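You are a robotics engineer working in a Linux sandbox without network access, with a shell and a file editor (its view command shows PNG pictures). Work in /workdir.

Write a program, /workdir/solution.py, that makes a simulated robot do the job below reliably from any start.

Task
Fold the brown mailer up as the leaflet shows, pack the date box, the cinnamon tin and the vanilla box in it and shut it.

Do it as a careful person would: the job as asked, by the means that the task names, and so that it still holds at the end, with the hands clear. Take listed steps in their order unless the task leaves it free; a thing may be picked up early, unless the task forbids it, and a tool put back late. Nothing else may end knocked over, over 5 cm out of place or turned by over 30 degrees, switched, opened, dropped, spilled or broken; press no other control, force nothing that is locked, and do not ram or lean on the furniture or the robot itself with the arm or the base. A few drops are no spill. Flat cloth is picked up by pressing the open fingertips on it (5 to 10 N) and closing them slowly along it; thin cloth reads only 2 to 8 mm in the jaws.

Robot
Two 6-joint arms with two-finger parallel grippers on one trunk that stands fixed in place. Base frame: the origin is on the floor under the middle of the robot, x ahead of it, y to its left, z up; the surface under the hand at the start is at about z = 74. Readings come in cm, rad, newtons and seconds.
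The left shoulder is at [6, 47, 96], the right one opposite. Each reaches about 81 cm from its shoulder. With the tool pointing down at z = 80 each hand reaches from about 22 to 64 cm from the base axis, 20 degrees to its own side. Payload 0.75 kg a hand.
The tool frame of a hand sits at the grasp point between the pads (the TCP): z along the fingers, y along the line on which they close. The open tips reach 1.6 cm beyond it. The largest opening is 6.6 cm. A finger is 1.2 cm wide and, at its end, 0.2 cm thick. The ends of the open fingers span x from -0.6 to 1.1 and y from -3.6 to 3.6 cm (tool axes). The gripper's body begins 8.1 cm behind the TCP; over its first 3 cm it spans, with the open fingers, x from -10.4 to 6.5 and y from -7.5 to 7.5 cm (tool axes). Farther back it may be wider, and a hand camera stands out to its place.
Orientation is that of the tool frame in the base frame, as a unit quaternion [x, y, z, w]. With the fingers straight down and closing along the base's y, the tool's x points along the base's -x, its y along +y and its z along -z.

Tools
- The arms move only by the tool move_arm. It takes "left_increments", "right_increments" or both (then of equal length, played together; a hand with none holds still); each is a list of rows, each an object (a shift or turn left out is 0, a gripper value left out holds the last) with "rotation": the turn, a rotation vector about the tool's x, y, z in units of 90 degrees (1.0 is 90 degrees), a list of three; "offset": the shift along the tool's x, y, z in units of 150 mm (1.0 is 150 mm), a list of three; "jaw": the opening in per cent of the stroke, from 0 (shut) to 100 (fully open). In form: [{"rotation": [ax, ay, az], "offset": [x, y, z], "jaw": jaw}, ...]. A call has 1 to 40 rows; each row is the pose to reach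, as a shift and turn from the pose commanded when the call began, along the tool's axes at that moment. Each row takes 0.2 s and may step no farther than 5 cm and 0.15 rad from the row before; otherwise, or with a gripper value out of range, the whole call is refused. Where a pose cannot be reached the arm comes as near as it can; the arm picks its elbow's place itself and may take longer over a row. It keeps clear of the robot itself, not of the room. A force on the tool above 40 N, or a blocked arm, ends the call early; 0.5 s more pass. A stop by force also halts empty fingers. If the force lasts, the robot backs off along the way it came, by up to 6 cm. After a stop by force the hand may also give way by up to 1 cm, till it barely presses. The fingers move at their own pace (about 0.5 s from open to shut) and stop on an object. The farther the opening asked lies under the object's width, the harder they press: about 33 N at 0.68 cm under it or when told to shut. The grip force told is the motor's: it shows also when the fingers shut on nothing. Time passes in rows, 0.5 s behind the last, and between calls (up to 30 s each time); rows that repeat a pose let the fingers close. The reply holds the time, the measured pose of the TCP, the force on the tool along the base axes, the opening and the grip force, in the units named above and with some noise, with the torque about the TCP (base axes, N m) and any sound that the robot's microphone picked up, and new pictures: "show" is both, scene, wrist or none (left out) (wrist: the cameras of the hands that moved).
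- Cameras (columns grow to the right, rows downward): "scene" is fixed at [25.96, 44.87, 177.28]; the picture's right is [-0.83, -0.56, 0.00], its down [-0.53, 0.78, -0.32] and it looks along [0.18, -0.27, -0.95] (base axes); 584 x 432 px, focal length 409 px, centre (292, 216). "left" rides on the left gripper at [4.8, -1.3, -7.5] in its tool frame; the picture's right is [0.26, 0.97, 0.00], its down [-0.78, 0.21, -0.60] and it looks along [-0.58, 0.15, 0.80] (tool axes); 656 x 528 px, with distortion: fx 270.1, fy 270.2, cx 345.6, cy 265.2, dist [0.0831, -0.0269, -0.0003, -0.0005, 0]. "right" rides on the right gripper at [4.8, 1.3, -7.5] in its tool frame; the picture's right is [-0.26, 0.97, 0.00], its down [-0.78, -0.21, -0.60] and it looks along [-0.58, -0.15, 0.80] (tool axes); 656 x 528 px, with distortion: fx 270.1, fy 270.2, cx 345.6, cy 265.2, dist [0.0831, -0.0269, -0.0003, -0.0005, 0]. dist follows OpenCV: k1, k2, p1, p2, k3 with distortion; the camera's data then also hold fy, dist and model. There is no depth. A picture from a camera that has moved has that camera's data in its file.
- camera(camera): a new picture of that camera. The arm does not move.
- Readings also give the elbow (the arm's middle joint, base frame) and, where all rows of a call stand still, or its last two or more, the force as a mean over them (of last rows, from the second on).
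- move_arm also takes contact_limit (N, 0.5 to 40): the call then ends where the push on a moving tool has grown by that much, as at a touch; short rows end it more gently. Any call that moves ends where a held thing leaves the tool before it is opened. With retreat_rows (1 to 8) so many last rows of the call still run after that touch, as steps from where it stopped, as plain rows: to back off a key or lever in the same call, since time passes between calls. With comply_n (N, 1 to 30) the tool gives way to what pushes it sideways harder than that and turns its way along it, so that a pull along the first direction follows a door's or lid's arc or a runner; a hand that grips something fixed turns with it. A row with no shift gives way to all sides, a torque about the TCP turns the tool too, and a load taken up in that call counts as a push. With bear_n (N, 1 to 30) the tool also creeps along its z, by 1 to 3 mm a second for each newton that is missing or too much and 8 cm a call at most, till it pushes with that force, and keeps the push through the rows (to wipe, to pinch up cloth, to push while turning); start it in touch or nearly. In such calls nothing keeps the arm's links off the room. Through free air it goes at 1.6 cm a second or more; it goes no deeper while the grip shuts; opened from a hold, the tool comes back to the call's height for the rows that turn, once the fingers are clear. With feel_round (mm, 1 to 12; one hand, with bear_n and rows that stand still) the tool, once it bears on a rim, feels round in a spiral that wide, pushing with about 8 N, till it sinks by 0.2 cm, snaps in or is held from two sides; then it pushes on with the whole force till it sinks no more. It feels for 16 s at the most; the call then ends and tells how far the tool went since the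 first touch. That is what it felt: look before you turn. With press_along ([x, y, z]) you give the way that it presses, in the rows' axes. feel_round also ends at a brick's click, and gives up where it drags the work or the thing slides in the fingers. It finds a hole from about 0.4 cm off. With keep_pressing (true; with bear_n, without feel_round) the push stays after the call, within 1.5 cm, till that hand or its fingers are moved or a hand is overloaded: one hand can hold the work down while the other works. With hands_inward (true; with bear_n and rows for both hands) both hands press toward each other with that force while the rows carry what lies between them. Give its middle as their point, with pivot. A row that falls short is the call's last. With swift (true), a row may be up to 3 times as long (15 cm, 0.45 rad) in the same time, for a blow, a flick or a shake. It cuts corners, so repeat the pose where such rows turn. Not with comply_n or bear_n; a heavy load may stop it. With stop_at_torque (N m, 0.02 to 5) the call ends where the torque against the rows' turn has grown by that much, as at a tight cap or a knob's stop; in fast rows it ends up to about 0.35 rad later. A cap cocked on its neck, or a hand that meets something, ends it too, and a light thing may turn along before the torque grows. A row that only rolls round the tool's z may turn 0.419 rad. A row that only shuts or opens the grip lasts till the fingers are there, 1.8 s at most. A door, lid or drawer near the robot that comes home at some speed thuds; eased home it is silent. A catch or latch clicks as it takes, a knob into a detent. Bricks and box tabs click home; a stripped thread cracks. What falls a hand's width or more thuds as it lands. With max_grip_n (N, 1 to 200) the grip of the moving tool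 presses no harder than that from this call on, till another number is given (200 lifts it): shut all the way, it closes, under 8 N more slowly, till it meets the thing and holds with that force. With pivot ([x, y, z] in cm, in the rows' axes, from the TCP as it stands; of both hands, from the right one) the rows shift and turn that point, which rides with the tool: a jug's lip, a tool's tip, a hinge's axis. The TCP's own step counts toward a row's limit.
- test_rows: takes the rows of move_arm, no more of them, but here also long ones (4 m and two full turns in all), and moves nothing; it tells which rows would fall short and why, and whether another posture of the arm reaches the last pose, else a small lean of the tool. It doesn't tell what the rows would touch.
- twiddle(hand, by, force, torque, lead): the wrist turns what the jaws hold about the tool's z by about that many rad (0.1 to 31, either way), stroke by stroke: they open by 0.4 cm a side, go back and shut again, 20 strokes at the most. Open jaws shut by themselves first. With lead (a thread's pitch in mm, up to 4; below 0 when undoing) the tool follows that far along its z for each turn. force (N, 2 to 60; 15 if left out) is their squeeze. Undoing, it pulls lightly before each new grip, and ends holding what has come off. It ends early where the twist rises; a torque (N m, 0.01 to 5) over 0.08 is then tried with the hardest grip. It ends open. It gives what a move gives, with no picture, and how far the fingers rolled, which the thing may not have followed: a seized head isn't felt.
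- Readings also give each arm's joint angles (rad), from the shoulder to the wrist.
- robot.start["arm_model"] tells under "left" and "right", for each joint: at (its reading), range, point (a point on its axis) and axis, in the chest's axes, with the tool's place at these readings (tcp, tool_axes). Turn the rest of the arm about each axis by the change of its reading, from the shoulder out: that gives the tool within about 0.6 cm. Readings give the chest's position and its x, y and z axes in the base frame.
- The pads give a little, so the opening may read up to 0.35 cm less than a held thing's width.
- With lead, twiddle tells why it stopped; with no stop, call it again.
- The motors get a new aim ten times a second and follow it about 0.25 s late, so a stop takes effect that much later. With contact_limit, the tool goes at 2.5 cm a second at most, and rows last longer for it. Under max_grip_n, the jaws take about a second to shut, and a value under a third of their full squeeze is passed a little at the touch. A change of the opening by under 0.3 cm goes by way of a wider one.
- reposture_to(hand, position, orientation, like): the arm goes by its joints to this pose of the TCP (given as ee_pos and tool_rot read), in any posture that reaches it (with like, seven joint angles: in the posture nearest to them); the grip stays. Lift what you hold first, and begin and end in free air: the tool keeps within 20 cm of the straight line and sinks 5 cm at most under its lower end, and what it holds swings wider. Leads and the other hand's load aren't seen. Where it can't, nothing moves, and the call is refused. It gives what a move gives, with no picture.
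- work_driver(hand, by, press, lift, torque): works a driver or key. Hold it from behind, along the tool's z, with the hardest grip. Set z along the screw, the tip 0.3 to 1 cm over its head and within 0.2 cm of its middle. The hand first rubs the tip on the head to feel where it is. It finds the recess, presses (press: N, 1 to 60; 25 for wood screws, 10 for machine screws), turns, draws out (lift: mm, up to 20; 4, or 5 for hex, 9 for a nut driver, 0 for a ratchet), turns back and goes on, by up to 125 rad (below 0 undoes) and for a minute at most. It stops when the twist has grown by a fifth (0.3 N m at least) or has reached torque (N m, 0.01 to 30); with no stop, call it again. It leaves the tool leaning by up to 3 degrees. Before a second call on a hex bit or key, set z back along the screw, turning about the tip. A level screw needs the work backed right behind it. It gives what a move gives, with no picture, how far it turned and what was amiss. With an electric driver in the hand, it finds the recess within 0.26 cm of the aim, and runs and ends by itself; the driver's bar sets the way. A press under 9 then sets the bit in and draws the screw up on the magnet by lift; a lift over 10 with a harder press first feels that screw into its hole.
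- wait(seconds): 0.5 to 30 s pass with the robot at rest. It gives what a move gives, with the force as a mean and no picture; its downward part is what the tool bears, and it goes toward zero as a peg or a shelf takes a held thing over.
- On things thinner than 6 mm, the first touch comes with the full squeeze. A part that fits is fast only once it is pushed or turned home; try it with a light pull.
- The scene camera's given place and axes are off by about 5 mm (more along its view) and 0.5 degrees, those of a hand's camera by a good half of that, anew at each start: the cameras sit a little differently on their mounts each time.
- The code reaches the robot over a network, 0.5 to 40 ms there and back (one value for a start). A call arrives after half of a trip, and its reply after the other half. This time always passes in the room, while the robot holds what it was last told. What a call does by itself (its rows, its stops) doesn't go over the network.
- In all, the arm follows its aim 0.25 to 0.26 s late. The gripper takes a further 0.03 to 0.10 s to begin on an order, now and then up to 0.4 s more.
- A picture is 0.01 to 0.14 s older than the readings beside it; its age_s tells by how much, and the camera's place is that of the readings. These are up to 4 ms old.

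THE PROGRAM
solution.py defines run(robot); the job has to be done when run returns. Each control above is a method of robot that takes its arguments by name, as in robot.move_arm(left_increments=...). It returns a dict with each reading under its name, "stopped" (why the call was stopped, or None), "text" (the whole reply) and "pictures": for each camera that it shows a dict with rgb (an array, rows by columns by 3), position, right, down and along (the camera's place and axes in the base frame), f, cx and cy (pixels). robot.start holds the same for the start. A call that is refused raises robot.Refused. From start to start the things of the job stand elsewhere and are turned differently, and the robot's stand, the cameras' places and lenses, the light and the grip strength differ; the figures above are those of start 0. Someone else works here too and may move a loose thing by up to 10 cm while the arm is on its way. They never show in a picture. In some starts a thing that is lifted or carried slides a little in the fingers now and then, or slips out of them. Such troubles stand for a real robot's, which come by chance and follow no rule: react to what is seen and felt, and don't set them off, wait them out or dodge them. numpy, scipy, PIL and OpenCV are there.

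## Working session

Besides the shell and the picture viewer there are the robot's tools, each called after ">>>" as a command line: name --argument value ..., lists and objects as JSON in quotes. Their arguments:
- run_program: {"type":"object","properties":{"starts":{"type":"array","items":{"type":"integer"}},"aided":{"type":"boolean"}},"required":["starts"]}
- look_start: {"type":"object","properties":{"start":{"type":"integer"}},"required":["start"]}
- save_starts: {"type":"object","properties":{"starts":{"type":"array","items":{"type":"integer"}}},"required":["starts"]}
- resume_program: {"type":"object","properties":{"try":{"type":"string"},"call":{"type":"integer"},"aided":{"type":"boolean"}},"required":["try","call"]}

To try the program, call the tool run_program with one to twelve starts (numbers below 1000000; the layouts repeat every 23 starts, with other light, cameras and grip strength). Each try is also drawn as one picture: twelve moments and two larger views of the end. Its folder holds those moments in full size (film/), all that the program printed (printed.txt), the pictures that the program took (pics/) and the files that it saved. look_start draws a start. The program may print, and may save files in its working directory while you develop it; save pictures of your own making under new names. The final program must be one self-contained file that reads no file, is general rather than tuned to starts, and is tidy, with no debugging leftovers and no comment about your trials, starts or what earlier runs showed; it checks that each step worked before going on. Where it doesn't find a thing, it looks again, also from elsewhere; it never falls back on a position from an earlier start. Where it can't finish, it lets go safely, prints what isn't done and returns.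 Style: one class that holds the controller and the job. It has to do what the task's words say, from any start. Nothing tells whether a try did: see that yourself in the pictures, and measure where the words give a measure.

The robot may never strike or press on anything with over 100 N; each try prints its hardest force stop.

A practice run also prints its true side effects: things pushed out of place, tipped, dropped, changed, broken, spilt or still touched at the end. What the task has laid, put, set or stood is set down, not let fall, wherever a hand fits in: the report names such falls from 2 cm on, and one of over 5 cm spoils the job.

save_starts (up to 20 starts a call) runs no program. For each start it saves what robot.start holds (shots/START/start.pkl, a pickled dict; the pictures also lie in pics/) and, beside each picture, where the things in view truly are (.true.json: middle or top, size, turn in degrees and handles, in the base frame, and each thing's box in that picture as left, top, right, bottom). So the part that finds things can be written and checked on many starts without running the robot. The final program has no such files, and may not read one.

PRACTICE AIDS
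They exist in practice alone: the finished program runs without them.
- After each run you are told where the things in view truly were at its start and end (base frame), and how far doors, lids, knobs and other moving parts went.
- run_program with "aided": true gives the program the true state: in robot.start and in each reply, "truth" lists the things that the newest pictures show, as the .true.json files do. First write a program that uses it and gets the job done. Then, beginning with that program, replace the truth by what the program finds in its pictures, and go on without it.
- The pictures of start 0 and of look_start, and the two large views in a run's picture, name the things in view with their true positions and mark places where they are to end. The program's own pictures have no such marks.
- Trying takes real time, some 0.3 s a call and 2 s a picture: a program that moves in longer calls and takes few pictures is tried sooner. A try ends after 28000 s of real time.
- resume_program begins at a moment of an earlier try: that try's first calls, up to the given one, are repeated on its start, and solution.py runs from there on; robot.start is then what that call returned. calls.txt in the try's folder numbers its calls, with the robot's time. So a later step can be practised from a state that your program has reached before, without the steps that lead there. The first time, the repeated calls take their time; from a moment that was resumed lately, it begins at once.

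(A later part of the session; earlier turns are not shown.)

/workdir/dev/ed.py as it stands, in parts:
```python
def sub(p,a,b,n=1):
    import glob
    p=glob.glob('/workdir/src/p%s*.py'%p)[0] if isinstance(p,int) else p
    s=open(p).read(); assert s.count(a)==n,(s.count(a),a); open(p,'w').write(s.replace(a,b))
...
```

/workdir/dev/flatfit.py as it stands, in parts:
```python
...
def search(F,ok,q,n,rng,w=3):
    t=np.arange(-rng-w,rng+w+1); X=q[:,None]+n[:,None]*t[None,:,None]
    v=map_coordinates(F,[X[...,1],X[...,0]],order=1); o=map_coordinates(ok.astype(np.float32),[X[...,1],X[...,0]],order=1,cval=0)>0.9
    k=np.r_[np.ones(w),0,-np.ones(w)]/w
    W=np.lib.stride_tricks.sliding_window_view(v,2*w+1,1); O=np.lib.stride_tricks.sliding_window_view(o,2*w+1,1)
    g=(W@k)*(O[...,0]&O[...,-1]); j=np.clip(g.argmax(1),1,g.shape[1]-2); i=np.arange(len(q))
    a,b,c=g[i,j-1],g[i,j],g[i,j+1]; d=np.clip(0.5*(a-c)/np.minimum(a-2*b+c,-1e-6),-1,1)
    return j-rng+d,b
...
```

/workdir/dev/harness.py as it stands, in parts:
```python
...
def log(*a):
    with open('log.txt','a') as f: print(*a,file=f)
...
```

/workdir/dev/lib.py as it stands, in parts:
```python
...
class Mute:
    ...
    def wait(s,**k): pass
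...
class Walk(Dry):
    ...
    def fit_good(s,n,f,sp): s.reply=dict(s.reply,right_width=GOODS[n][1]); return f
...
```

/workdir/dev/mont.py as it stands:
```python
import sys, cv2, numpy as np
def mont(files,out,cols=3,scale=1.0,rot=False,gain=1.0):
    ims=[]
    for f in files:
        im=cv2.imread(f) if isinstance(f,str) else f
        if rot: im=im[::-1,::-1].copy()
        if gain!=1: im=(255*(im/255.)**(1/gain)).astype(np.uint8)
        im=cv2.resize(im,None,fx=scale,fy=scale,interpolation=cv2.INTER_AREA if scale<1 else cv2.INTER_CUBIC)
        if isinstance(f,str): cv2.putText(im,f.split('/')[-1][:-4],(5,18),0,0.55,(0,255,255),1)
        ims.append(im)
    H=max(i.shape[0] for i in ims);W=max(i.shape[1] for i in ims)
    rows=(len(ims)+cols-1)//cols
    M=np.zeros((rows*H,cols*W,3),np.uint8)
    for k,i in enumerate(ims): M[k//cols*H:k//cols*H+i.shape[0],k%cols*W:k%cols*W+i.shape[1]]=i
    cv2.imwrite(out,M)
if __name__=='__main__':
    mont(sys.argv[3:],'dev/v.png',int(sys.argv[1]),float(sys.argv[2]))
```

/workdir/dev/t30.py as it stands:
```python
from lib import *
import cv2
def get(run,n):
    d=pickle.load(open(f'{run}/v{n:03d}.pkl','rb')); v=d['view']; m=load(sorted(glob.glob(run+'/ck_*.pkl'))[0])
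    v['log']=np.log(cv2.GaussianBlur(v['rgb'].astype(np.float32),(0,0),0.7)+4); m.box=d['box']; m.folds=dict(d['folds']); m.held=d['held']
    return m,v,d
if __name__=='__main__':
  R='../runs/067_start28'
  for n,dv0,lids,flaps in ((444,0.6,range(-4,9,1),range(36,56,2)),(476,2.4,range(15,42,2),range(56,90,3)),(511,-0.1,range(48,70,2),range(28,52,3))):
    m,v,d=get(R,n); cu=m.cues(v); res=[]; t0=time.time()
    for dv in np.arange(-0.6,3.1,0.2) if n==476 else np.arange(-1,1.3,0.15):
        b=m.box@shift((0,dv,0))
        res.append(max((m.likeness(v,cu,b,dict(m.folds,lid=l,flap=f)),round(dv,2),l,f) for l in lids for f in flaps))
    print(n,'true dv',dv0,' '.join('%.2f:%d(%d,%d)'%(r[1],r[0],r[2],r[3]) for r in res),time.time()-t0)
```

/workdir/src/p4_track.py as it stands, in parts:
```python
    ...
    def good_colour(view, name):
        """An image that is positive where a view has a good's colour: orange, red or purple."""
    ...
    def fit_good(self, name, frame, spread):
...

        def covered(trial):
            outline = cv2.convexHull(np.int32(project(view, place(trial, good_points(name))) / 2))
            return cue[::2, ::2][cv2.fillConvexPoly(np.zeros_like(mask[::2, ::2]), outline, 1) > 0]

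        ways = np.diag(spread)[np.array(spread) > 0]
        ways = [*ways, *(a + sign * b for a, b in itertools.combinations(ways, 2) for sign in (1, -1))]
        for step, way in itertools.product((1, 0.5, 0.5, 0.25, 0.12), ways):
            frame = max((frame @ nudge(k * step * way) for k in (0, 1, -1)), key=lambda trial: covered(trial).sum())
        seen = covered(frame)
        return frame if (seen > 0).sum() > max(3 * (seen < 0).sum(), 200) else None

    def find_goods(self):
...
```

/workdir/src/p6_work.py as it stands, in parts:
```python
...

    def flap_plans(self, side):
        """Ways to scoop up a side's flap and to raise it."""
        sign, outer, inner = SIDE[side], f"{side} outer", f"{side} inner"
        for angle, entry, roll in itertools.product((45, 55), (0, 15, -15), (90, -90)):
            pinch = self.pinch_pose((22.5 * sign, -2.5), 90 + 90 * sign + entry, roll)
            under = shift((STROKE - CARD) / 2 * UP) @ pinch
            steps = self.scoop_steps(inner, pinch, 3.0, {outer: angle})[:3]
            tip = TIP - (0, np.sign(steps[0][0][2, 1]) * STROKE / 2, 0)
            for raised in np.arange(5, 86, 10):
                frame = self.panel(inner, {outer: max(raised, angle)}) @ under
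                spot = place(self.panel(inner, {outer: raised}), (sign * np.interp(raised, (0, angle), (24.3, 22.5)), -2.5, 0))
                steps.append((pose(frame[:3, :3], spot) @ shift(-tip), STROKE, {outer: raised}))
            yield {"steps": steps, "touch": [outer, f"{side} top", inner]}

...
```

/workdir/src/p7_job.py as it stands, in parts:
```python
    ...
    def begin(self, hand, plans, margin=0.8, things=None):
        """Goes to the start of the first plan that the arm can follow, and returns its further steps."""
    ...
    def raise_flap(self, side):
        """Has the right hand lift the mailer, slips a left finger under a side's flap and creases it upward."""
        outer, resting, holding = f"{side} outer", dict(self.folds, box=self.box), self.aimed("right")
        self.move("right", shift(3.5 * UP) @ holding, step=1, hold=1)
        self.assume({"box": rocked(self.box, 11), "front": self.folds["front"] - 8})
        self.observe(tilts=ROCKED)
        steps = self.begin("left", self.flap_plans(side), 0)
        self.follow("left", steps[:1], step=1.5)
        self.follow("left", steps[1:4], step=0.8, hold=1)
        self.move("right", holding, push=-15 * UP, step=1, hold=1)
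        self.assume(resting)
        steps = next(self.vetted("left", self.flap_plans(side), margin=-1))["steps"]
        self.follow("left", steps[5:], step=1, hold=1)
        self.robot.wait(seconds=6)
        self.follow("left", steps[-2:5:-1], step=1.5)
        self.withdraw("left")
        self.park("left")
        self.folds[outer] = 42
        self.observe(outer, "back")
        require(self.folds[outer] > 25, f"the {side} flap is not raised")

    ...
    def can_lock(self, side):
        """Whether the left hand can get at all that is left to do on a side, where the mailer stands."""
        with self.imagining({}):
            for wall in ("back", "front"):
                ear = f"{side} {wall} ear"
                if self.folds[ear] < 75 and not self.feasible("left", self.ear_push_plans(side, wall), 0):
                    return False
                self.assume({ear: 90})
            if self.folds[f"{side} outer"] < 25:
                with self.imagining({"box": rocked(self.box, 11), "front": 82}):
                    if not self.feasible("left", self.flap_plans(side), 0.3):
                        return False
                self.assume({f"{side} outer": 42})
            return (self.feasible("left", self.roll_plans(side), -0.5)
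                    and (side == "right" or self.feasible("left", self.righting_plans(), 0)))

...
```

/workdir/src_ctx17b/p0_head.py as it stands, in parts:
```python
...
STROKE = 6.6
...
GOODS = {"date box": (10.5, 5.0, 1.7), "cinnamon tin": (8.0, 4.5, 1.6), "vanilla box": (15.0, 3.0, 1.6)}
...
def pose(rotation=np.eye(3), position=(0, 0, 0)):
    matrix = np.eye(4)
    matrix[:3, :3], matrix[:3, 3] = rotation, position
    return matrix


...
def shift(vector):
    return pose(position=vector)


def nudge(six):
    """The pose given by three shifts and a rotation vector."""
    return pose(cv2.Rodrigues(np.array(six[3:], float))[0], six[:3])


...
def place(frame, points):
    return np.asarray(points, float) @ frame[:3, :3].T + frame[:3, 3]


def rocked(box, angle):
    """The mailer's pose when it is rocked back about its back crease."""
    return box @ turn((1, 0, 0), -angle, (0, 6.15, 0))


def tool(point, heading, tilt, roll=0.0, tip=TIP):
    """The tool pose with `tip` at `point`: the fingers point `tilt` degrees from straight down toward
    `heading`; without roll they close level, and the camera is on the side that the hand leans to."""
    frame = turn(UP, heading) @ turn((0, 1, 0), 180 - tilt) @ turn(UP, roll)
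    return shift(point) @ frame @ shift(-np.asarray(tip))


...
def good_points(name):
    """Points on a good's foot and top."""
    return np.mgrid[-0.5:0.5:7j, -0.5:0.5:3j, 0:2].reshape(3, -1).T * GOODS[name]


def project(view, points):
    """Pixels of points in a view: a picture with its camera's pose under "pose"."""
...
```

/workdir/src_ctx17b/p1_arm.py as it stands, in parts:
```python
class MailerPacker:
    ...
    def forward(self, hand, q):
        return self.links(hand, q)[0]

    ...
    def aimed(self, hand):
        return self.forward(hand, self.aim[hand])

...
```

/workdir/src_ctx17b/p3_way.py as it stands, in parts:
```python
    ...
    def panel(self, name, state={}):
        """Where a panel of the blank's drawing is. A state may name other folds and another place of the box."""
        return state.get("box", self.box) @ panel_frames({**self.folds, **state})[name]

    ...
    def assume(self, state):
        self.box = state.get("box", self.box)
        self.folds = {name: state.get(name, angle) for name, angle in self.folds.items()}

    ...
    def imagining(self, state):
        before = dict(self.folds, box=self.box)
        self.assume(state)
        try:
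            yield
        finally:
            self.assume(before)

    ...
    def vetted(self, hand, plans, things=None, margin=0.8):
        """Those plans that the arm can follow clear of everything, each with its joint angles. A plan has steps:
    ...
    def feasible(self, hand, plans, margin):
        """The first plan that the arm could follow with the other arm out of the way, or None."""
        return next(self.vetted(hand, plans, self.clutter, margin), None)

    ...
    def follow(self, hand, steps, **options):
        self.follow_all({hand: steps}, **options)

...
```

```bash
cd /workdir; cat src/p2_see.py src/p5_fold.py src/p9_run.py; cat dev/w_a.txt
```

```text
    # ----------------------------------------------------------------------------------------- seeing

    def look(self, camera):
        """A new picture, with its camera's calibrated pose."""
        view = dict(self.robot.camera(camera=camera)["pictures"][camera], camera=camera)
        view["given"] = pose(np.c_[view["right"], view["down"], view["along"]], view["position"])
        if camera in HANDS:
            view["readings"] = self.joints(camera) - self.zero[camera]
            view["given"] = np.linalg.inv(self.forward(camera, view["readings"])) @ view["given"]
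        view["log"] = np.log(cv2.GaussianBlur(view["rgb"].astype(np.float32), (0, 0), 0.7) + 4)
        return self.posed(view)

    def posed(self, view):
        camera = view["camera"]
        frame = view["given"] @ nudge(self.mount[camera])
        if camera in HANDS:
            frame = self.forward(camera, view["readings"] + self.zero[camera]) @ frame
        return dict(view, pose=frame)

    @staticmethod
    def card_shade(view, brown_spots):
        """An image in which card is higher than the table, and the mask of where it is one or the other."""
        red, green, blue = np.moveaxis(view["log"], -1, 0)
        hue, warmth = 0.7 * (green - blue) - (red - green), red - blue
        pixels = project(view, brown_spots)
        values = np.array([sample(image, pixels, 0) for image in (hue, warmth, green)])
        usual = np.median(values[:, (values[1] > 0.15) & (values[2] > 3.9)], axis=1)
        brown = (np.abs(hue - usual[0]) < 0.17) & (np.abs(warmth - usual[1]) < 0.27) & (green > usual[2] - 0.8)
        return hue + 0.12 * green, brown

    @staticmethod
    def match_edges(view, shade, usable, points, normals, reach, least):
        """Searches across the model's edges for the steepest fall of `shade`. Returns the points that found
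        one, the pixels of those falls and the edges' normals in the picture."""
        pixels = project(view, points)
        run = project(view, points + 0.1 * np.cross(UP, normals)) - pixels
        across = unit(run[:, ::-1] * (1, -1) + 1e-9)
        across *= np.sign(((project(view, points + 0.1 * normals) - pixels) * across).sum(1))[:, None]
        line = pixels[:, None] + across[:, None] * np.arange(-reach - 3, reach + 4)[:, None]
        windows = np.lib.stride_tricks.sliding_window_view
        fall = windows(sample(shade, line), 7, 1) @ np.array([1, 1, 1, 0, -1, -1, -1]) / 3
        fall *= windows(sample(usable.astype(np.float32), line) > 0.9, 7, 1)[..., [0, -1]].all(-1)
        best = fall[:, 1:-1].argmax(1) + 1
        before, peak, after = (fall[np.arange(len(best)), best + k] for k in (-1, 0, 1))
        offset = best - reach + np.clip((before - after) / np.minimum(2 * (before - 2 * peak + after), -1e-6), -1, 1)
        found = peak > least
        return points[found], (pixels + across * offset[:, None])[found], across[found]

    @staticmethod
    def misses(view, match, moved=np.eye(4)):
        points, pixels, across = match
        return ((project(view, place(moved, points)) - pixels) * across).sum(1)

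    @staticmethod
    def blank_edges(step=0.6):
        corners = HALF_OUTLINE + [(-u, v) for u, v in HALF_OUTLINE[-2::-1]]
        points, normals = along_edges(corners, step)
        return points + CARD * UP, normals

    def search_blank(self, view, middle, span, yaws):
        """The pose at which the flat blank's outline best fits a picture laid on the table."""
        cell, half = 0.4, 85
        steps = np.arange(-half - round(span / cell), half + round(span / cell) + 1) * cell
        grid = np.stack(np.broadcast_arrays(middle[0] + steps, middle[1] + steps[:, None], TABLE + CARD), -1)
        shade, brown = self.card_shade(view, grid[half:-half:2, half:-half:2].reshape(-1, 3))
        pixels = project(view, grid)
        flat = cv2.GaussianBlur(sample(shade, pixels), (0, 0), 1.0)
        usable = cv2.erode((sample(brown, pixels, 0) > 0).astype(np.float32), np.ones((5, 5)))
        slopes = np.clip(np.stack(np.gradient(flat)[::-1], -1), -0.025, 0.025) * usable[..., None]
        slopes = cv2.GaussianBlur(slopes, (0, 0), 1.2)
        points, normals = self.blank_edges()
        results = []
        for yaw in yaws:
            template = np.zeros((2 * half + 1, 2 * half + 1, 2), np.float32)
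            column, row = (np.round(points @ about_z(yaw).T / cell).astype(int)[:, :2] + half).T
            template[row, column] = -(normals @ about_z(yaw).T)[:, :2]
            _, score, _, (column, row) = cv2.minMaxLoc(cv2.matchTemplate(slopes, template, cv2.TM_CCORR))
            results.append((score, *grid[row + half, column + half, :2], yaw))
        return on_table(*max(results)[1:])

    def fit_blank(self, view, frame, freedom):
        """Refines where the flat blank lies as this view has it. Returns that pose and the matched edges."""
        points, normals = self.blank_edges()
        shade, brown = self.card_shade(view, place(frame, points * 0.6))
        scale = view["f"] / np.linalg.norm(view["pose"][:3, 3] - frame[:3, 3])
        local = dict(view, pose=np.linalg.inv(frame) @ view["pose"])
        change = np.zeros(6)
        for reach in (1.6, 1.1, 0.7, 0.4, 0.3):
            reach = max(round(reach * scale), 3)
            moved = dict(view, pose=np.linalg.inv(nudge(change * freedom)) @ local["pose"])
            match = self.match_edges(moved, shade, brown, points, normals, reach, 0.04)
            change = least_squares(lambda x: np.r_[self.misses(local, match, nudge(x * freedom)), x], change,
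                                   loss="cauchy", f_scale=max(reach / 5, 0.7)).x
        good = np.abs(self.misses(local, match, nudge(change * freedom))) < 1.5
        return frame @ nudge(change * freedom), tuple(part[good] for part in match)

    def find_blank(self):
        """Finds the flat blank in the scene camera's picture."""
        view = self.look("scene")
        frame = self.search_blank(view, (42, 15), 32, np.radians(np.arange(0, 360, 4)))
        frame, match = self.fit_blank(view, frame, np.array([1, 1, 0, 0, 0, 0.1]))
        if len(match[0]) < 70:
            raise RuntimeError("the blank is not to be seen")
        self.box = frame
        self.learn_tints(view)
        return view, match

    def match_fingers(self, views):
        """The edges of the open fingertips in a hand's pictures, in the tool's frame."""
        hand = views[0]["camera"]
        mirror = np.array([1, -SIDE[hand], 1])
        edges = [along_edges(corners, 0.08, 0.5) for corners in FINGER_OUTLINES]
        points, normals = (np.vstack(part) for part in zip(*edges))
        points, normals = (points + TIP[2] * UP) * mirror, -normals * mirror
        dark = -np.sqrt(np.mean([view["rgb"].max(2) for view in views], 0)).astype(np.float32)
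        local, change = dict(views[0], pose=views[0]["given"]), np.zeros(3)
        for reach in (20, 10, 5):
            moved = dict(local, pose=shift(-change) @ local["pose"])
            match = self.match_edges(moved, dark, dark < 0, points, normals, reach, 1.0)
            change = least_squares(lambda x: np.r_[self.misses(local, match, shift(x)), x], change,
                                   loss="cauchy", f_scale=reach / 4).x
        return match

    def adjust(self, sightings, fingers):
        """Fits the joints' zeros, the cameras' mounts and the blank's pose to all that was seen of it."""
        spread = np.r_[[0.03] * 12, ([0.3] * 3 + [0.008] * 3) * 2, 0.5, 0.5, 1.0, [0.008] * 3, 2, 2, 0.05]
        start = self.box

        def errors(scaled):
            values = scaled * spread
            self.zero["left"], self.zero["right"], self.mount["left"], self.mount["right"], self.mount["scene"] = (
                values[:30].reshape(5, 6))
            self.box = start @ nudge(np.array([*values[30:32], 0, 0, 0, values[32]]))
            blank = [self.misses(self.posed(view), match, self.box) for view, match in sightings]
            tips = [2 * self.misses(dict(view, pose=view["given"] @ nudge(self.mount[view["camera"]])), match)
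                    for view, match in fingers]
            return np.concatenate(blank + tips)

        def softened(scaled):
            error = errors(scaled)
            return np.r_[error / (1 + (error / 2) ** 2) ** 0.25, 6 * scaled]

        before = dict(self.zero)
        error = errors(least_squares(softened, np.zeros(len(spread)), max_nfev=30).x)
        for hand in HANDS:
            self.aim[hand] = self.aim[hand] + self.zero[hand] - before[hand]
        return np.median(np.abs(error))


    # ---------------------------------------------------------------------------------------- holding down

    def felt(self, hand):
        return np.array(self.reply[f"{hand}_wrist_force"])

    def bear(self, hand, force):
        """Presses down until the tool feels this force."""
        for _ in range(12):
            missing = force - self.felt(hand)[2]
            if abs(missing) < 1 + force / 10:
                return
            self.move(hand, push=self.push[hand] - np.clip(0.6 * missing, -10, 6) * UP, hold=1)

    def touch_down(self, hand, plan, force):
        """Lowers the fingertips along a plan's first steps on to what lies there, and presses on it."""
        self.move(hand, jaw=STROKE)
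        self.travel(hand, plan["chain"][0])
        self.confirm()
        self.move(hand, plan["path"][1])
        self.move(hand, shift(0.05 * UP) @ plan["path"][2], step=0.5, hold=1)
        self.bear(hand, force)

    def give_way(self, hand, tip=TIP):
        """Takes the place where a fingertip has got to as the aim."""
        gap = place(self.here(hand), tip) - place(self.aimed(hand), tip)
        self.steer(hand, self.track(hand, self.aim[hand], [shift(gap) @ self.aimed(hand)])[-1], False)

    def lift_off(self, hand):
        """Takes the pressing fingertips off."""
        self.move(hand)
        self.move(hand, shift(6 * UP) @ self.aimed(hand))

    def lies_flat(self, name):
        return name is None or abs(self.folds[name]) < 12 and self.lies_flat(PANELS[name][0])

    def press_plans(self, hand, spots, tilts=(0, 9, 18, 27, 36, 45)):
        """Ways to set the open fingertips on spots (u, v) of panels that lie flat, the most upright first."""
        for tilt, spot, swerve, roll in itertools.product(tilts, spots, (0, 20, -20, 40, -40), (0, 180)):
            point = place(self.box, (*spot, CARD))
            heading, corner = self.bearing(hand, point) + swerve, TIP + (0.5 - roll / 180, 0, 0)
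            yield {"steps": [(tool(point + height * UP, heading, tilt, roll, corner), STROKE, {}) for height in (6, 1, 0)],
                   "touch": [name for name in PANELS if self.lies_flat(name)]}

    def drag_plans(self, states):
        """Ways to slide the mailer through states with the left fingertips pressed on it. It turns the better the
        longer their way is."""
        spots = [spot for name, spot in PRESS_SPOTS.items() if self.lies_flat(name)]
        spots.sort(key=lambda spot: -np.linalg.norm((states[-1]["box"] - self.box) @ (*spot, 0, 1)))
        for spot in spots:
            for plan in self.press_plans("left", [spot], (36, 27, 45, 18, 9)):
                grip = np.linalg.inv(self.box) @ plan["steps"][-1][0]
                yield dict(plan, steps=plan["steps"] + [(state["box"] @ grip, STROKE, state) for state in states])

    def swept(self, hand, plan):
        """All the room that a hand and the mailer take up during a plan."""
        parts = [part for q, (_, jaw, _) in zip(plan["chain"], plan["steps"]) for part in self.arm_points(hand, q, jaw)]
        return np.vstack(parts + [self.card_points(state, self.moved_by(state)) for _, _, state in plan["steps"]])

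    @staticmethod
    def moved_by(state):
        """The panels that move with these creases."""
        names = []
        for name, (parent, *_) in PANELS.items():
            if name in state or parent in names:
                names.append(name)
        return names

    # ---------------------------------------------------------------------------------------- ploughing

    def plough_plans(self, name, contacts):
        """Ways to lift a flat panel by pushing the rear fingertip against its edge: friction carries it.
        A contact is a point of the edge and the heading of the push, both on the blank."""
        for (u, v, heading), tilt, roll in itertools.product(contacts, (15, 5), (90, -90)):
            tip, along = TIP - (0, np.sign(roll) * STROKE / 2, 0), about_z(np.radians(heading))[:, 0]
            facing = self.box @ tool((0, 0, 0), heading, tilt, roll)
            states = [{name: angle} for angle in (0, 0, 0, *range(0, 43, 7))]
            points = [place(self.box, (u, v, height) - 0.7 * along) for height in (4.5, 0.9, 0.05)]
            points += [place(self.panel(name, state), (u, v, 0.1)) for state in states[3:]]
            yield {"steps": [(pose(facing[:3, :3], point) @ shift(-tip), STROKE, state)
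                             for point, state in zip(points, states)],
                   "touch": [name], "tip": tip, "spots": list(self.spots_along((u, v), along[:2])),
                   "ways": [self.panel(name, state)[:3, :3] @ along for state in states[3:]]}

    def spots_along(self, start, way):
        """Spots well inside flat panels on a line over the blank, the farthest first."""
        flat = [np.float32(PANELS[name][3]) for name in PANELS if self.lies_flat(name)]
        for distance in range(48, 17, -3):
            spot = start + distance * way
            if all(any(cv2.pointPolygonTest(shape, tuple(spot + gap), True) > -0.4 for shape in flat)
                   for gap in ((0, 0), (3, 0), (0, 3), (-3, 0), (0, -3))):
                yield spot

    def plough(self, hand, plan, force):
        """Follows a plough plan while the other hand holds the blank. Returns the angle that the panel will keep."""
        path, tip, ways = plan["path"], plan["tip"], plan["ways"]
        self.touch_down(hand, plan, 4)
        down, angle = self.push[hand][2] + 2, 0.0
        for _ in range(8):
            self.give_way(hand, tip)
            self.move(hand, push=7 * ways[0] + down * UP, hold=1)
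            if (place(self.here(hand), tip) - place(path[3], tip)) @ ways[0] > 1.8:
                self.move(hand, shift(-2 * ways[0] + UP / 2) @ path[2], step=1.5)
                return RAISED_EAR
            if -self.felt(hand) @ ways[0] > max(self.felt(hand)[2], 0) + 3.5:
                break
            down += np.clip(0.5 * (self.felt(hand)[2] - 2), -1.5, 5)
        push = force
        self.move(hand, push=push * ways[0] + (down + 1) * UP, hold=1)
        self.give_way(hand, tip)
        offset = shift(place(self.aimed(hand), tip) - place(path[3], tip))
        for waypoint, way in zip(path[4:], ways[1:]):
            push = min(push + 0.6 * (force + self.felt(hand) @ way), force + 8)
            self.move(hand, offset @ waypoint, push=push * way, step=0.3)
            if -self.felt(hand) @ way < 6:
                break
            angle = np.degrees(np.arcsin(np.clip((place(self.here(hand), tip)[2] - TABLE) / 5.75, 0, 1))) - 19
        else:
            self.move(hand, push=(0, 0, 0), step=1.0)
        self.move(hand, shift(-2.5 * ways[0] + UP) @ self.aimed(hand), step=1.5)
        return angle

    # ------------------------------------------------------------------------------ scooping and pinching

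    @staticmethod
    def pinch_pose(point, heading, roll):
        """The tool's pose on the blank's drawing when it pinches the card with its fingertips at a point."""
        return tool((*point, CARD / 2), heading, 90, roll)

    def scoop_steps(self, name, pinch, depth, state):
        """Slips the lower finger under a panel's raised edge and lifts the panel till it lies along the finger."""
        under = self.panel(name, state) @ shift((STROKE - CARD) / 2 * UP) @ pinch
        tip = TIP - (0, np.sign(under[2, 1]) * STROKE / 2, 0)
        edge = place(self.panel(name) @ pinch, TIP - (0, 0, depth))
        edge[2] = max(edge[2] - 1.45, TABLE + 0.45)
        inward = unit(under[:3, 2] * (1, 1, 0))
        points = [edge - 3.5 * inward + 5 * UP, edge - 1.8 * inward, edge + 0.9 * inward]
        return [(pose(under[:3, :3], point) @ shift(-tip), STROKE, {}) for point in points] + [(under, STROKE, state)]

    def held_steps(self, name, pinch, states):
        return [(self.panel(name, state) @ pinch, 0, state) for state in states]

    def ear_plans(self, then=()):
        """Ways to scoop up the left back ear and to pinch it, and then to take it through states."""
        for angle, entry, skew in itertools.product((45, 55), (10, 0, -15, -30), (33, 27)):
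            first = self.pinch_pose((-15.75, 10.2 + entry / 25) + 2.9 * about_z(np.radians(-entry))[:2, 0], -entry, -90)
            pinch = self.pinch_pose((-12.6, 11.1), -skew, -90)
            steps = self.scoop_steps(EAR, first, 2.9, {EAR: angle}) + self.scoop_steps(EAR, pinch, 2.9, {EAR: angle})[-1:]
            yield {"steps": steps + self.held_steps(EAR, pinch, [{EAR: angle}]), "touch": [EAR, "back"],
                   "later": [self.panel(EAR, state) @ pinch for state in then]}

    def scoop_plan(self, then=()):
        with self.imagining({EAR: max(self.folds[EAR], 17 * self.lies_flat("back"))}):
            return self.feasible("left", self.ear_plans(then), 0.6)

    def plan_ear(self, scooping):
        """Plans for holding the blank down and for lifting its left back ear, to go with a plan for scooping it."""
        contacts = [(-15.75, 11.7, -heading) for heading in (18, 26, 34, 42)] + [(-14.6, 12.4, -58), (-15.75, 9.2, 0)]
        scoop = self.swept("left", scooping)
        with self.imagining({EAR: 0, "back": 0}):
            for plough in self.vetted("left", self.plough_plans(EAR, contacts), self.clutter):
                room = np.vstack([self.clutter, scoop, self.swept("left", plough)])
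                for holding in self.vetted("right", self.press_plans("right", plough["spots"]), room, 1.2):
                    return holding, plough
        return None


def run(robot):
    MailerPacker(robot).job()
 0 (35 30 -91) | (36 28 -106) 3s | (36 29 -96) 6s | (35 18 64) 3s | 4 0s | 5 1s | (33 12 -5) 3s | 7 1s | 8 1s | 9 2s
 1 (35 20 -80) | (36 23 -100) 3s | (38 23 -90) 8s | (35 18 64) 5s | 4 1s | 5 1s | (33 11 -5) 2s | 7 1s | 8 1s | 9 2s
 2 (40 23 -66) | (36 23 -100) 2s | (38 23 -90) 8s | (35 18 64) 2s | 4 0s | 5 1s | (33 11 -5) 1s | 7 1s | 8 0s | 9 1s
 3 (28 23 -86) | (36 23 -100) 2s FAIL the left wall locked: RuntimeError('the left hand cannot reach') at lock_side:1774>raise_flap:1689>follow:740>follow_all:745>drive:380>require:92
 5 (36 29 -66) | (36 23 -106) 4s | (38 27 -90) 7s | (35 18 64) 3s | 4 1s | 5 1s | (33 11 -5) 1s | 7 1s | 8 1s | 9 1s
 6 (40 24 -69) | (36 23 -100) 2s | (38 23 -90) 8s | (35 18 64) 4s | 4 1s | 5 1s | (33 11 -5) 1s | 7 1s | 8 1s | 9 1s
 4 (31 14 -74) | (36 20 -100) 3s | (38 20 -90) 17s | (35 15 70) 29s | 4 1s | 5 1s | (33 11 -5) 2s | 7 2s | 8 1s | 9 2s
 7 (27 32 -93) | (36 29 -100) 2s | (36 29 -96) 10s | (35 18 64) 3s | 4 1s | 5 1s | (33 11 -5) 2s | 7 1s | 8 1s | 9 2s
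 8 (32 18 -90) | (36 23 -100) 2s | (38 23 -90) 7s | (35 18 64) 4s | 4 1s | 5 1s | (33 11 -5) 2s | 7 1s | 8 1s | 9 2s
 9 (38 32 -92) | (36 27 -94) 3s | (38 27 -90) 8s | (35 18 64) 4s | 4 1s | 5 2s | (33 11 -5) 3s | 7 2s | 8 1s | 9 3s
10 (44 27 -57) | (36 23 -100) 7s | (38 23 -90) 6s | (35 18 64) 2s | 4 0s | 5 1s | (33 11 -5) 1s | 7 1s | 8 1s | 9 1s
11 (32 25 -60) | (36 25 -100) 3s | (38 24 -90) 10s | (35 18 64) 3s | 4 1s | 5 1s | (33 11 -5) 2s | 7 1s | 8 1s | 9 2s
```

```bash
cd /workdir/dev; cat ed.py; cat > p50.py <<'E'
from ed import *
sub(6,'''    def flap_plans(self, side):
        """Ways to scoop up a side's flap and to raise it."""''','''    def flap_plans(self, side, resting):
        """Ways to scoop up a side's flap while the mailer is lifted, and to raise it once the mailer rests again."""''')
sub(6,'''                frame = self.panel(inner, {outer: max(raised, angle)}) @ under
                spot = place(self.panel(inner, {outer: raised}), (sign * np.interp(raised, (0, angle), (24.3, 22.5)), -2.5, 0))
                steps.append((pose(frame[:3, :3], spot) @ shift(-tip), STROKE, {outer: raised}))
''','''                state = {**(resting if raised > 20 else {}), outer: raised}
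                frame = self.panel(inner, {**state, outer: max(raised, angle)}) @ under
                spot = place(self.panel(inner, state), (sign * np.interp(raised, (0, angle), (24.3, 22.5)), -2.5, 0))
                steps.append((pose(frame[:3, :3], spot) @ shift(-tip), STROKE, state))
''')
sub(7,'''        outer, resting, holding = f"{side} outer", dict(self.folds, box=self.box), self.aimed("right")
''','''        outer, resting, holding = f"{side} outer", {"box": self.box, "front": self.folds["front"]}, self.aimed("right")
''')
sub(7,'''        steps = self.begin("left", self.flap_plans(side), 0)
''','''        steps = self.begin("left", self.flap_plans(side, resting), 0)
''')
sub(7,'''        self.assume(resting)
        steps = next(self.vetted("left", self.flap_plans(side), margin=-1))["steps"]
        self.follow("left", steps[5:], step=1, hold=1)
        self.robot.wait(seconds=6)
        self.follow("left", steps[-2:5:-1], step=1.5)
''','''        self.assume(resting)
        self.follow("left", steps[4:], step=1, hold=1)
        self.robot.wait(seconds=6)
        self.follow("left", steps[-2:4:-1], step=1.5)
''')
sub(7,'''                with self.imagining({"box": rocked(self.box, 11), "front": 82}):
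                    if not self.feasible("left", self.flap_plans(side), 0.3):
''','''                plans = self.flap_plans(side, {"box": self.box, "front": 90})
                with self.imagining({"box": rocked(self.box, 11), "front": 82}):
                    if not self.feasible("left", plans, 0.3):
''')
E
python3 p50.py; grep -n "slid\|packed at\|take \|!!" ../runs/079_start101/log.txt | cut -c1-150; grep -h "slid" ../runs/079_*/log.txt | awk '{printf "%s ", $3}'; echo; sed -n '/raise_flap/,+3p' ../runs/079_start91/log.txt | cut -c1-200 | head -30
```

```text
def sub(p,a,b,n=1):
    import glob
    p=glob.glob('/workdir/src/p%s*.py'%p)[0] if isinstance(p,int) else p
    s=open(p).read(); assert s.count(a)==n,(s.count(a),a); open(p,'w').write(s.replace(a,b))
def rep(p,a,b,new):
    """replace from marker a up to marker b (None = end)"""
    import glob
    p=glob.glob('/workdir/src/p%s*.py'%p)[0] if isinstance(p,int) else p
    s=open(p).read(); i=s.index(a); j=s.index(b,i+1) if b else len(s); open(p,'w').write(s[:i]+new+s[j:])
55:   [359] take date box seen [-0.4 -0.1] r tip [  4.1 -31.5  10.7] err [-0.1  0.1  0.1] F [-2.3 -2.2  0.7] w 6.59
57:   [368] slid -0.00 r tip [-0.2  1.1 10.4] err [-0.2 -0.1 -0.1] F [-2.5 -5.4 -0.3] w 4.93
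59:   [373] packed at [-0.1  0.2  1.6] r tip [-0.2  1.2 10.1] err [-0.2  0.  -0.5] F [ 0.1 -0.4 -1.9] w 5.59
62:   [383] take cinnamon tin seen [-0.2 -0.2] r tip [  3.1 -23.   10.7] err [-0.2  0.2  0. ] F [-2.6 -2.1  0. ] w 6.62
64:   [392] slid -0.30 r tip [-0.1  1.1 10.7] err [-0.1 -0.1  0.1] F [-2.4 -5.2 -0.2] w 4.41
66:   [397] packed at [0.1 0.3 1.6] r tip [-0.1  1.4 10.1] err [-0.1 -0.1 -0.4] F [-0.8 -0.7 -1.7] w 5.07
69:   [408] take vanilla box seen [0.1 0. ] r tip [  3.1 -15.3  10.7] err [-0.4  0.2  0. ] F [-1.4 -4.   0.7] w 5.41
71:   [415] slid -1.68 r tip [-0.1 -0.3 10.7] err [-0.1  0.   0.2] F [-2.7 -6.2 -0.8] w 2.8
73:   [420] packed at [ 1.9 -0.6 -0. ] r tip [ 1.8 -0.5 10.1] err [ 0.2 -0.2 -0.4] F [-0.9 -0.3 -2. ] w 3.62
-0.00 -0.30 -1.68 0.00 -0.12 0.12 -0.00 0.33 -0.96 0.00 -0.23 -1.20 0.15 -0.00 -0.30 0.61 0.23 -0.54 0.30 0.00 0.22 0.16 -0.31 -0.00 -0.38 0.02 -0.43 0.30 0.07 -0.15 0.08 
   [186] raise_flap (38.3 22.6 -92) moved [-0.1 -0.6  0. ] [2. 2. 1.]   ERR [ 0.   0.  -0.3] [3. 1. 0.] front 78 not 82
   [197] raise_flap (38.8 22.5 -92) moved [0. 0. 0.] [0. 0. 0.] back=83 Louter=20
!! [197] t=358 the left wall locked: the left flap is not raised (lock_side>raise_flap)
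== ck f197 call 197 t=358
   [205] raise_flap (38.4 22.5 -91) moved [ 0.  -0.7  0.8] [-8.  1.  1.] back=89  ERR [0.2 0.1 0.4] [-5.  0.  0.] front 76 not 82 back 84 not 89
!! [212] t=388 the left wall locked: the left hand cannot reach (lock_side>raise_flap)
== ck f212 call 212 t=388
   [218] recover (39.1 21.8 -93) moved [0.7 0.3 0. ] [ 0.  0. -1.] front=93 back=84 Lfrontear=94 Lbackear=89 Louter=48 Rbackear=-16
   [310] raise_flap (35.5 18.4 63) moved [ 0.5 -0.8 -0.5] [ 5. -1. -1.]   ERR [ 0.5  0.2 -1.3] [2. 0. 0.] 
   [322] raise_flap (35.0 17.6 63) moved [-0.4 -0.7  0. ] [0. 0. 0.] back=86 Router=42
   [335] heard: click, click
   [336] rolled: clicks 2 l tip [10.3 -1.2  3.2] err [ 0.2  0.3 -0.4] F [ 0.3 -3.8  1.6] w 0.87
```

```bash
cd /workdir/dev; cat > t51.py <<'E'
from t30 import *
import re
ims=[]
for R in ('../runs/079_start101','../runs/079_start81','../runs/079_start84'):
    L=[l for l in open(R+'/log.txt') if ' slid ' in l]
    n=int(re.search(r'\[(\d+)\]',L[-1])[1]); print(L[-1][:40])
    m,v,d=get(R,n)
    col=m.good_colour(v,'vanilla box')>0.12
    a=v['rgb'].copy(); b=(a*0.5).astype(np.uint8); b[col]=(255,255,0)
    ims.append(np.vstack([a,b]))
cv2.imwrite('v.png',cv2.resize(np.hstack(ims),None,fx=0.8,fy=0.8)[...,::-1])
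E
OMP_NUM_THREADS=1 python3 t51.py
```

```text
   [415] slid -1.68 r tip [-0.1 -0.3 10.
   [410] slid 0.12 r tip [ 0.1 -0.2 10.8
   [440] slid -0.96 r tip [ 0.2 -0.4 10.
```

View /workdir/dev/v.png

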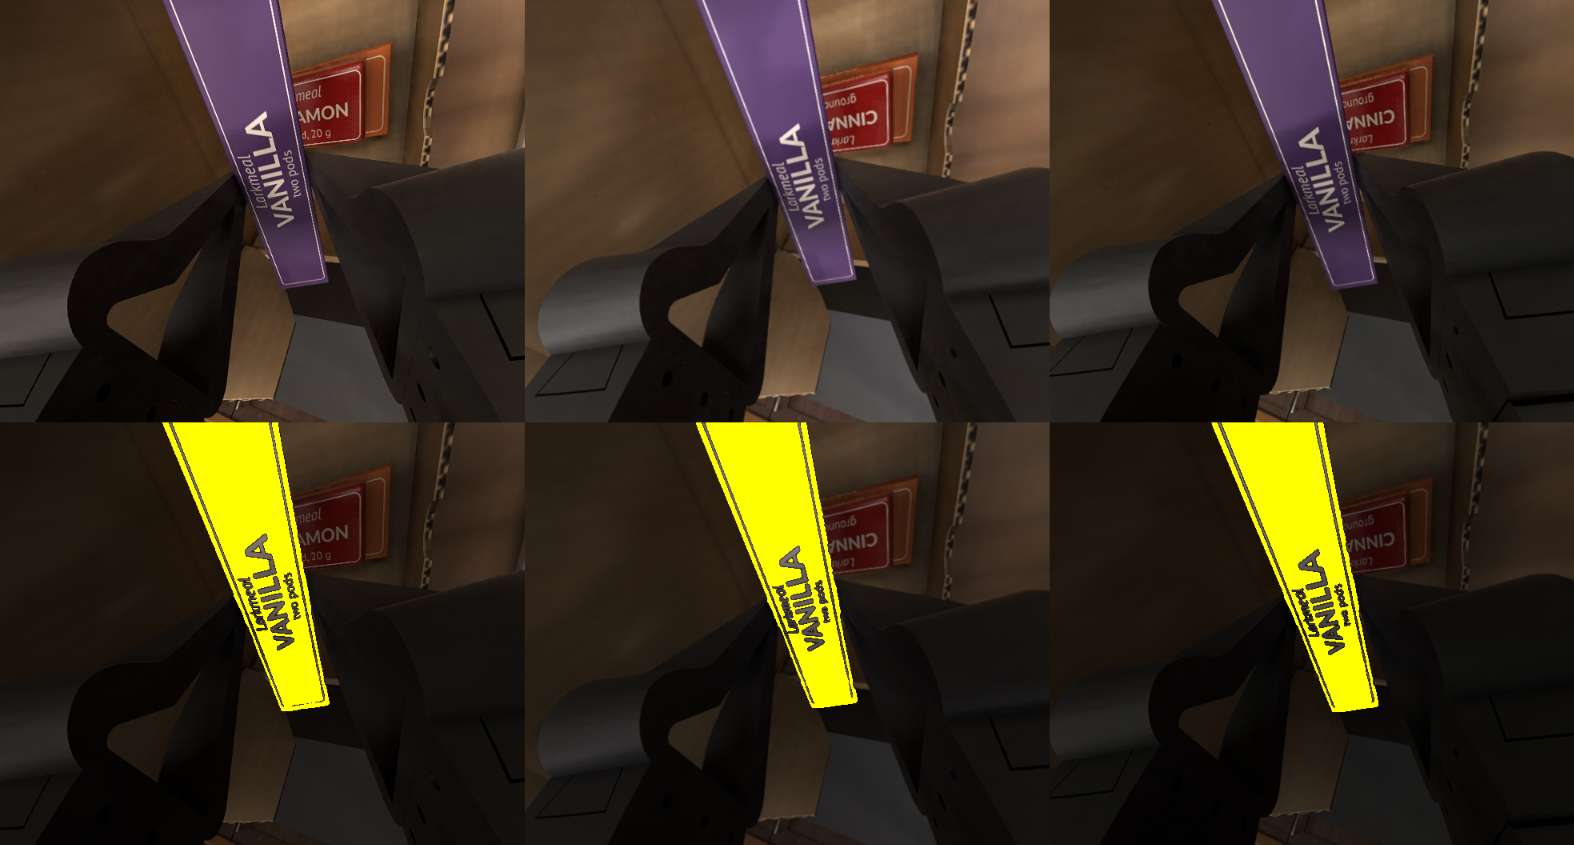

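```bash
cd /workdir/dev; cat > p51.py <<'E'
from ed import *
sub(4,'''        def covered(trial):
            outline = cv2.convexHull(np.int32(project(view, place(trial, good_points(name))) / 2))
            return cue[::2, ::2][cv2.fillConvexPoly(np.zeros_like(mask[::2, ::2]), outline, 1) > 0]

        ways = np.diag(spread)[np.array(spread) > 0]
        ways = [*ways, *(a + sign * b for a, b in itertools.combinations(ways, 2) for sign in (1, -1))]
        for step, way in itertools.product((1, 0.5, 0.5, 0.25, 0.12), ways):
            frame = max((frame @ nudge(k * step * way) for k in (0, 1, -1)), key=lambda trial: covered(trial).sum())
        seen = covered(frame)
        return frame if (seen > 0).sum() > max(3 * (seen < 0).sum(), 200) else None
''','''        def covered(change):
            corners = project(view, place(frame @ nudge(change * spread), good_points(name)))
            canvas = np.zeros_like(mask[::2, ::2])
            return cue[::2, ::2][cv2.fillConvexPoly(canvas, cv2.convexHull(np.int32(corners / 2)), 1) > 0]

        best, ways = np.zeros(6), np.eye(6)[np.array(spread) > 0]
        ways = [*ways, *(a + sign * b for a, b in itertools.combinations(ways, 2) for sign in (1, -1))]
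        for step, way in itertools.product((1, 0.5, 0.5, 0.25, 0.12), ways):
            best = max(best + np.outer((0, step, -step), way), key=lambda trial: covered(trial).sum() - PRIOR * trial @ trial)
        seen = covered(best)
        return frame @ nudge(best * spread) if (seen > 0).sum() > max(3 * (seen < 0).sum(), 200) else None
''')
E
python3 p51.py; cat > t52.py <<'E'
from t30 import *
import lib,re
rows=[]
for R in sorted(glob.glob('../runs/079_*'))+sorted(glob.glob('../runs/06[0-9]_*')):
    if not os.path.exists(R+'/log.txt') or not glob.glob(R+'/ck_*.pkl'): continue
    name=None
    for l in open(R+'/log.txt'):
        g=re.search(r'take (\w+ \w+) seen',l)
        if g: name=g[1]
        if ' slid ' not in l or not name: continue
        n=int(re.search(r'\[(\d+)\]',l)[1])
        if not os.path.exists(f'{R}/v{n:03d}.pkl'): continue
        m,v,d=get(R,n); m.look=lambda c:v
        if v['camera']!='right' or name not in d['new']: continue
        T=m.forward('right',d['aim']['right'])
        f=T@np.linalg.inv(tool((0.9,0,0.55),0,25,180) if name!='vanilla box' else tool((0,0,0.55),0,0,180))
        t=place(np.linalg.inv(f)@d['fix'],d['truth'][name]['centre'])
        out=[]
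        for p in (0,10,30,80):
            lib.PRIOR=p; s=m.fit_good(name,f,(0.6,0.1,0.2,0,0.08,0.02)); out.append(np.nan if s is None else (np.linalg.inv(f)@s)[0,3])
        rows.append((name,t[0],*out)); 
        if name[0]=='v' or abs(t[0]-out[2])>0.3: print(R[8:],n,name,t.round(2),np.round(out,2))
for k in GOODS:
    a=np.array([r[1:] for r in rows if r[0]==k]); print(k,len(a),'true sd %.2f'%a[:,0].std(),'rms',np.sqrt(np.nanmean((a[:,1:]-a[:,:1])**2,0)),'max',np.nanmax(np.abs(a[:,1:]-a[:,:1]),0))
E
OMP_NUM_THREADS=1 python3 t52.py
```

```text
079_start101 415 vanilla box [ 0.02 -0.12  0.73] [ 0.   -0.23  0.3   0.15]
079_start81 410 vanilla box [-0.13 -0.13  0.52] [-1.05 -0.3  -0.15  0.3 ]
079_start84 440 vanilla box [-0.45  0.05  0.85] [ 0.   -0.9  -0.15  0.  ]
079_start85 418 vanilla box [0.12 0.06 0.8 ] [-0.67  0.   -0.22 -0.  ]
079_start86 428 vanilla box [-0.21 -0.04  0.82] [-0.3  -0.3  -0.15 -0.15]
079_start87 427 vanilla box [-0.17 -0.08  0.96] [-0.75 -0.3  -0.3  -0.3 ]
079_start89 424 vanilla box [ 0.02 -0.04  0.92] [0.3 0.  0.  0. ]
079_start90 448 vanilla box [-0.29 -0.03  0.87] [-0.23 -0.6  -0.22 -0.15]
079_start91 474 vanilla box [ 0.31 -0.05  0.62] [-0.98 -0.9  -0.9  -0.3 ]
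079_start94 403 vanilla box [-0.31 -0.05  1.13] [-0.23 -0.23 -0.45 -0.23]
063_start28 411 vanilla box [-0.12  0.03  0.75] [-0.9  -0.9  -0.3   0.07]
date box 12 true sd 0.18 rms [0.15 0.12 0.12 0.12] max [0.35 0.24 0.24 0.24]
cinnamon tin 11 true sd 0.23 rms [0.11 0.12 0.12 0.15] max [0.24 0.24 0.24 0.27]
vanilla box 11 true sd 0.21 rms [0.63 0.48 0.41 0.28] max [1.29 1.21 1.21 0.61]
```

```bash
cd /workdir/dev; python3 - <<'E'
from ed import *
sub(4,'''            best = max(best + np.outer((0, step, -step), way), key=lambda trial: covered(trial).sum() - PRIOR * trial @ trial)
''','''            best = max(best + np.outer((0, step, -step), way),
                       key=lambda change: covered(change).sum() - PRIOR * np.log1p(change ** 2).sum())
''')
E
sed -i 's/(0,10,30,80)/(0,30,60,100)/' t52.py; OMP_NUM_THREADS=1 python3 t52.py; cat > t53.py <<'E'
from t30 import *
import lib,re
rng=np.random.default_rng(0)
# take: start the fit from a displaced pose
res={}
for R in sorted(glob.glob('../runs/079_*'))[:6]:
    for l in open(R+'/log.txt'):
        g=re.search(r'\[(\d+)\] take (\w+ \w+) seen',l)
        if not g: continue
        n,name=int(g[1]),g[2]
        m,v,d=get(R,n); m.look=lambda c:v
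        lib.PRIOR=0; ref=m.fit_good(name,d['goods'][name],(0.6,0.6,0,0,0,0.08))
        if ref is None: continue
        for dx,dy in ((0.5,0),(-0.5,0.3),(1.2,0),(-2.5,0),(3,0.5),(0,1.2)):
            for p in (0,60):
                lib.PRIOR=p; s=m.fit_good(name,ref@shift((dx,dy,0)),(0.6,0.6,0,0,0,0.08))
                res.setdefault((name,dx,dy,p),[]).append(np.nan if s is None else np.linalg.norm((s-ref)[:2,3]))
for k in sorted(res): print(k,np.round(res[k],2))
E
OMP_NUM_THREADS=1 python3 t53.py | grep ", 60)"
```

```text
079_start101 415 vanilla box [ 0.02 -0.12  0.73] [ 0.   -0.15 -0.3   0.15]
079_start81 410 vanilla box [-0.13 -0.13  0.52] [-1.05 -0.6  -0.08 -0.15]
079_start84 440 vanilla box [-0.45  0.05  0.85] [ 0.  -0.9 -0.9  0. ]
079_start85 418 vanilla box [0.12 0.06 0.8 ] [-0.67 -0.15 -0.22 -0.22]
079_start86 428 vanilla box [-0.21 -0.04  0.82] [-0.3  -0.3  -0.15 -0.15]
079_start87 427 vanilla box [-0.17 -0.08  0.96] [-0.75  0.01 -0.3  -0.3 ]
079_start89 424 vanilla box [ 0.02 -0.04  0.92] [0.3 0.  0.  0. ]
079_start90 448 vanilla box [-0.29 -0.03  0.87] [-0.23 -0.6  -0.38 -0.15]
079_start91 474 vanilla box [ 0.31 -0.05  0.62] [-0.98 -1.5  -0.98 -0.9 ]
079_start94 403 vanilla box [-0.31 -0.05  1.13] [-0.23 -0.83 -0.83 -0.23]
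063_start28 411 vanilla box [-0.12  0.03  0.75] [-0.9  -0.3  -0.22  0.07]
date box 12 true sd 0.18 rms [0.15 0.12 0.11 0.11] max [0.35 0.24 0.21 0.21]
cinnamon tin 11 true sd 0.23 rms [0.11 0.12 0.12 0.13] max [0.24 0.24 0.24 0.24]
vanilla box 11 true sd 0.21 rms [0.63 0.62 0.47 0.42] max [1.29 1.81 1.29 1.21]
('cinnamon tin', -2.5, 0, 60) [0.18 0.02 0.1  0.08 0.09 0.08]
('cinnamon tin', -0.5, 0.3, 60) [0.19 0.05 0.05 0.02 0.08 0.15]
('cinnamon tin', 0, 1.2, 60) [0.   0.07 0.   0.   0.07 0.  ]
('cinnamon tin', 0.5, 0, 60) [0.09 0.1  0.09 0.09 0.12 0.09]
('cinnamon tin', 1.2, 0, 60) [0.   0.07 0.   0.   0.   0.07]
('cinnamon tin', 3, 0.5, 60) [0.12 0.08 0.16 0.03 0.05 0.05]
('date box', -2.5, 0, 60) [0.02 0.03 0.05 0.02 0.02]
('date box', -0.5, 0.3, 60) [0.05 0.08 0.08 0.05 0.05]
('date box', 0, 1.2, 60) [0.   0.15 0.15 0.   0.  ]
('date box', 0.5, 0, 60) [0.02 0.13 0.25 0.05 0.02]
('date box', 1.2, 0, 60) [0.1  0.07 0.15 0.   0.  ]
('date box', 3, 0.5, 60) [0.08 0.12 0.13 0.05 0.02]
('vanilla box', -2.5, 0, 60) [1.3  0.55 0.55 0.26 1.23]
('vanilla box', -0.5, 0.3, 60) [0.05 0.42 0.38 0.09 0.2 ]
('vanilla box', 0, 1.2, 60) [0.   0.   0.21 1.2  0.  ]
('vanilla box', 0.5, 0, 60) [0.25 0.35 0.38 0.65 0.1 ]
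('vanilla box', 1.2, 0, 60) [0.84 0.45 0.45 1.2  0.75]
('vanilla box', 3, 0.5, 60) [2.4  2.56 2.77 2.48 1.72]
```

```bash
cd /workdir/dev; OMP_NUM_THREADS=1 python3 t53.py | grep "vanilla.*, 0) "; cat > t54.py <<'E'
from t30 import *
import re
ims=[]
for R in ('../runs/079_start101','../runs/079_start81','../runs/079_start84'):
    L=[l for l in open(R+'/log.txt') if ' take vanilla' in l]
    n=int(re.search(r'\[(\d+)\]',L[-1])[1])
    m,v,d=get(R,n); ims.append(v['rgb'])
cv2.imwrite('v.png',cv2.resize(np.hstack(ims),None,fx=0.7,fy=0.7)[...,::-1])
E
python3 t54.py
```

```text
('vanilla box', -2.5, 0, 0) [1.09 0.55 0.55 0.26 0.1 ]
('vanilla box', -0.5, 0.3, 0) [0.19 0.5  0.2  0.09 0.2 ]
('vanilla box', 0, 1.2, 0) [0.  0.  0.  1.2 0. ]
('vanilla box', 0.5, 0, 0) [0.25 0.21 0.55 0.26 0.1 ]
('vanilla box', 1.2, 0, 0) [0.69 0.45 0.45 0.3  0.  ]
('vanilla box', 3, 0.5, 0) [2.33 1.2  1.5  1.2  1.81]
```

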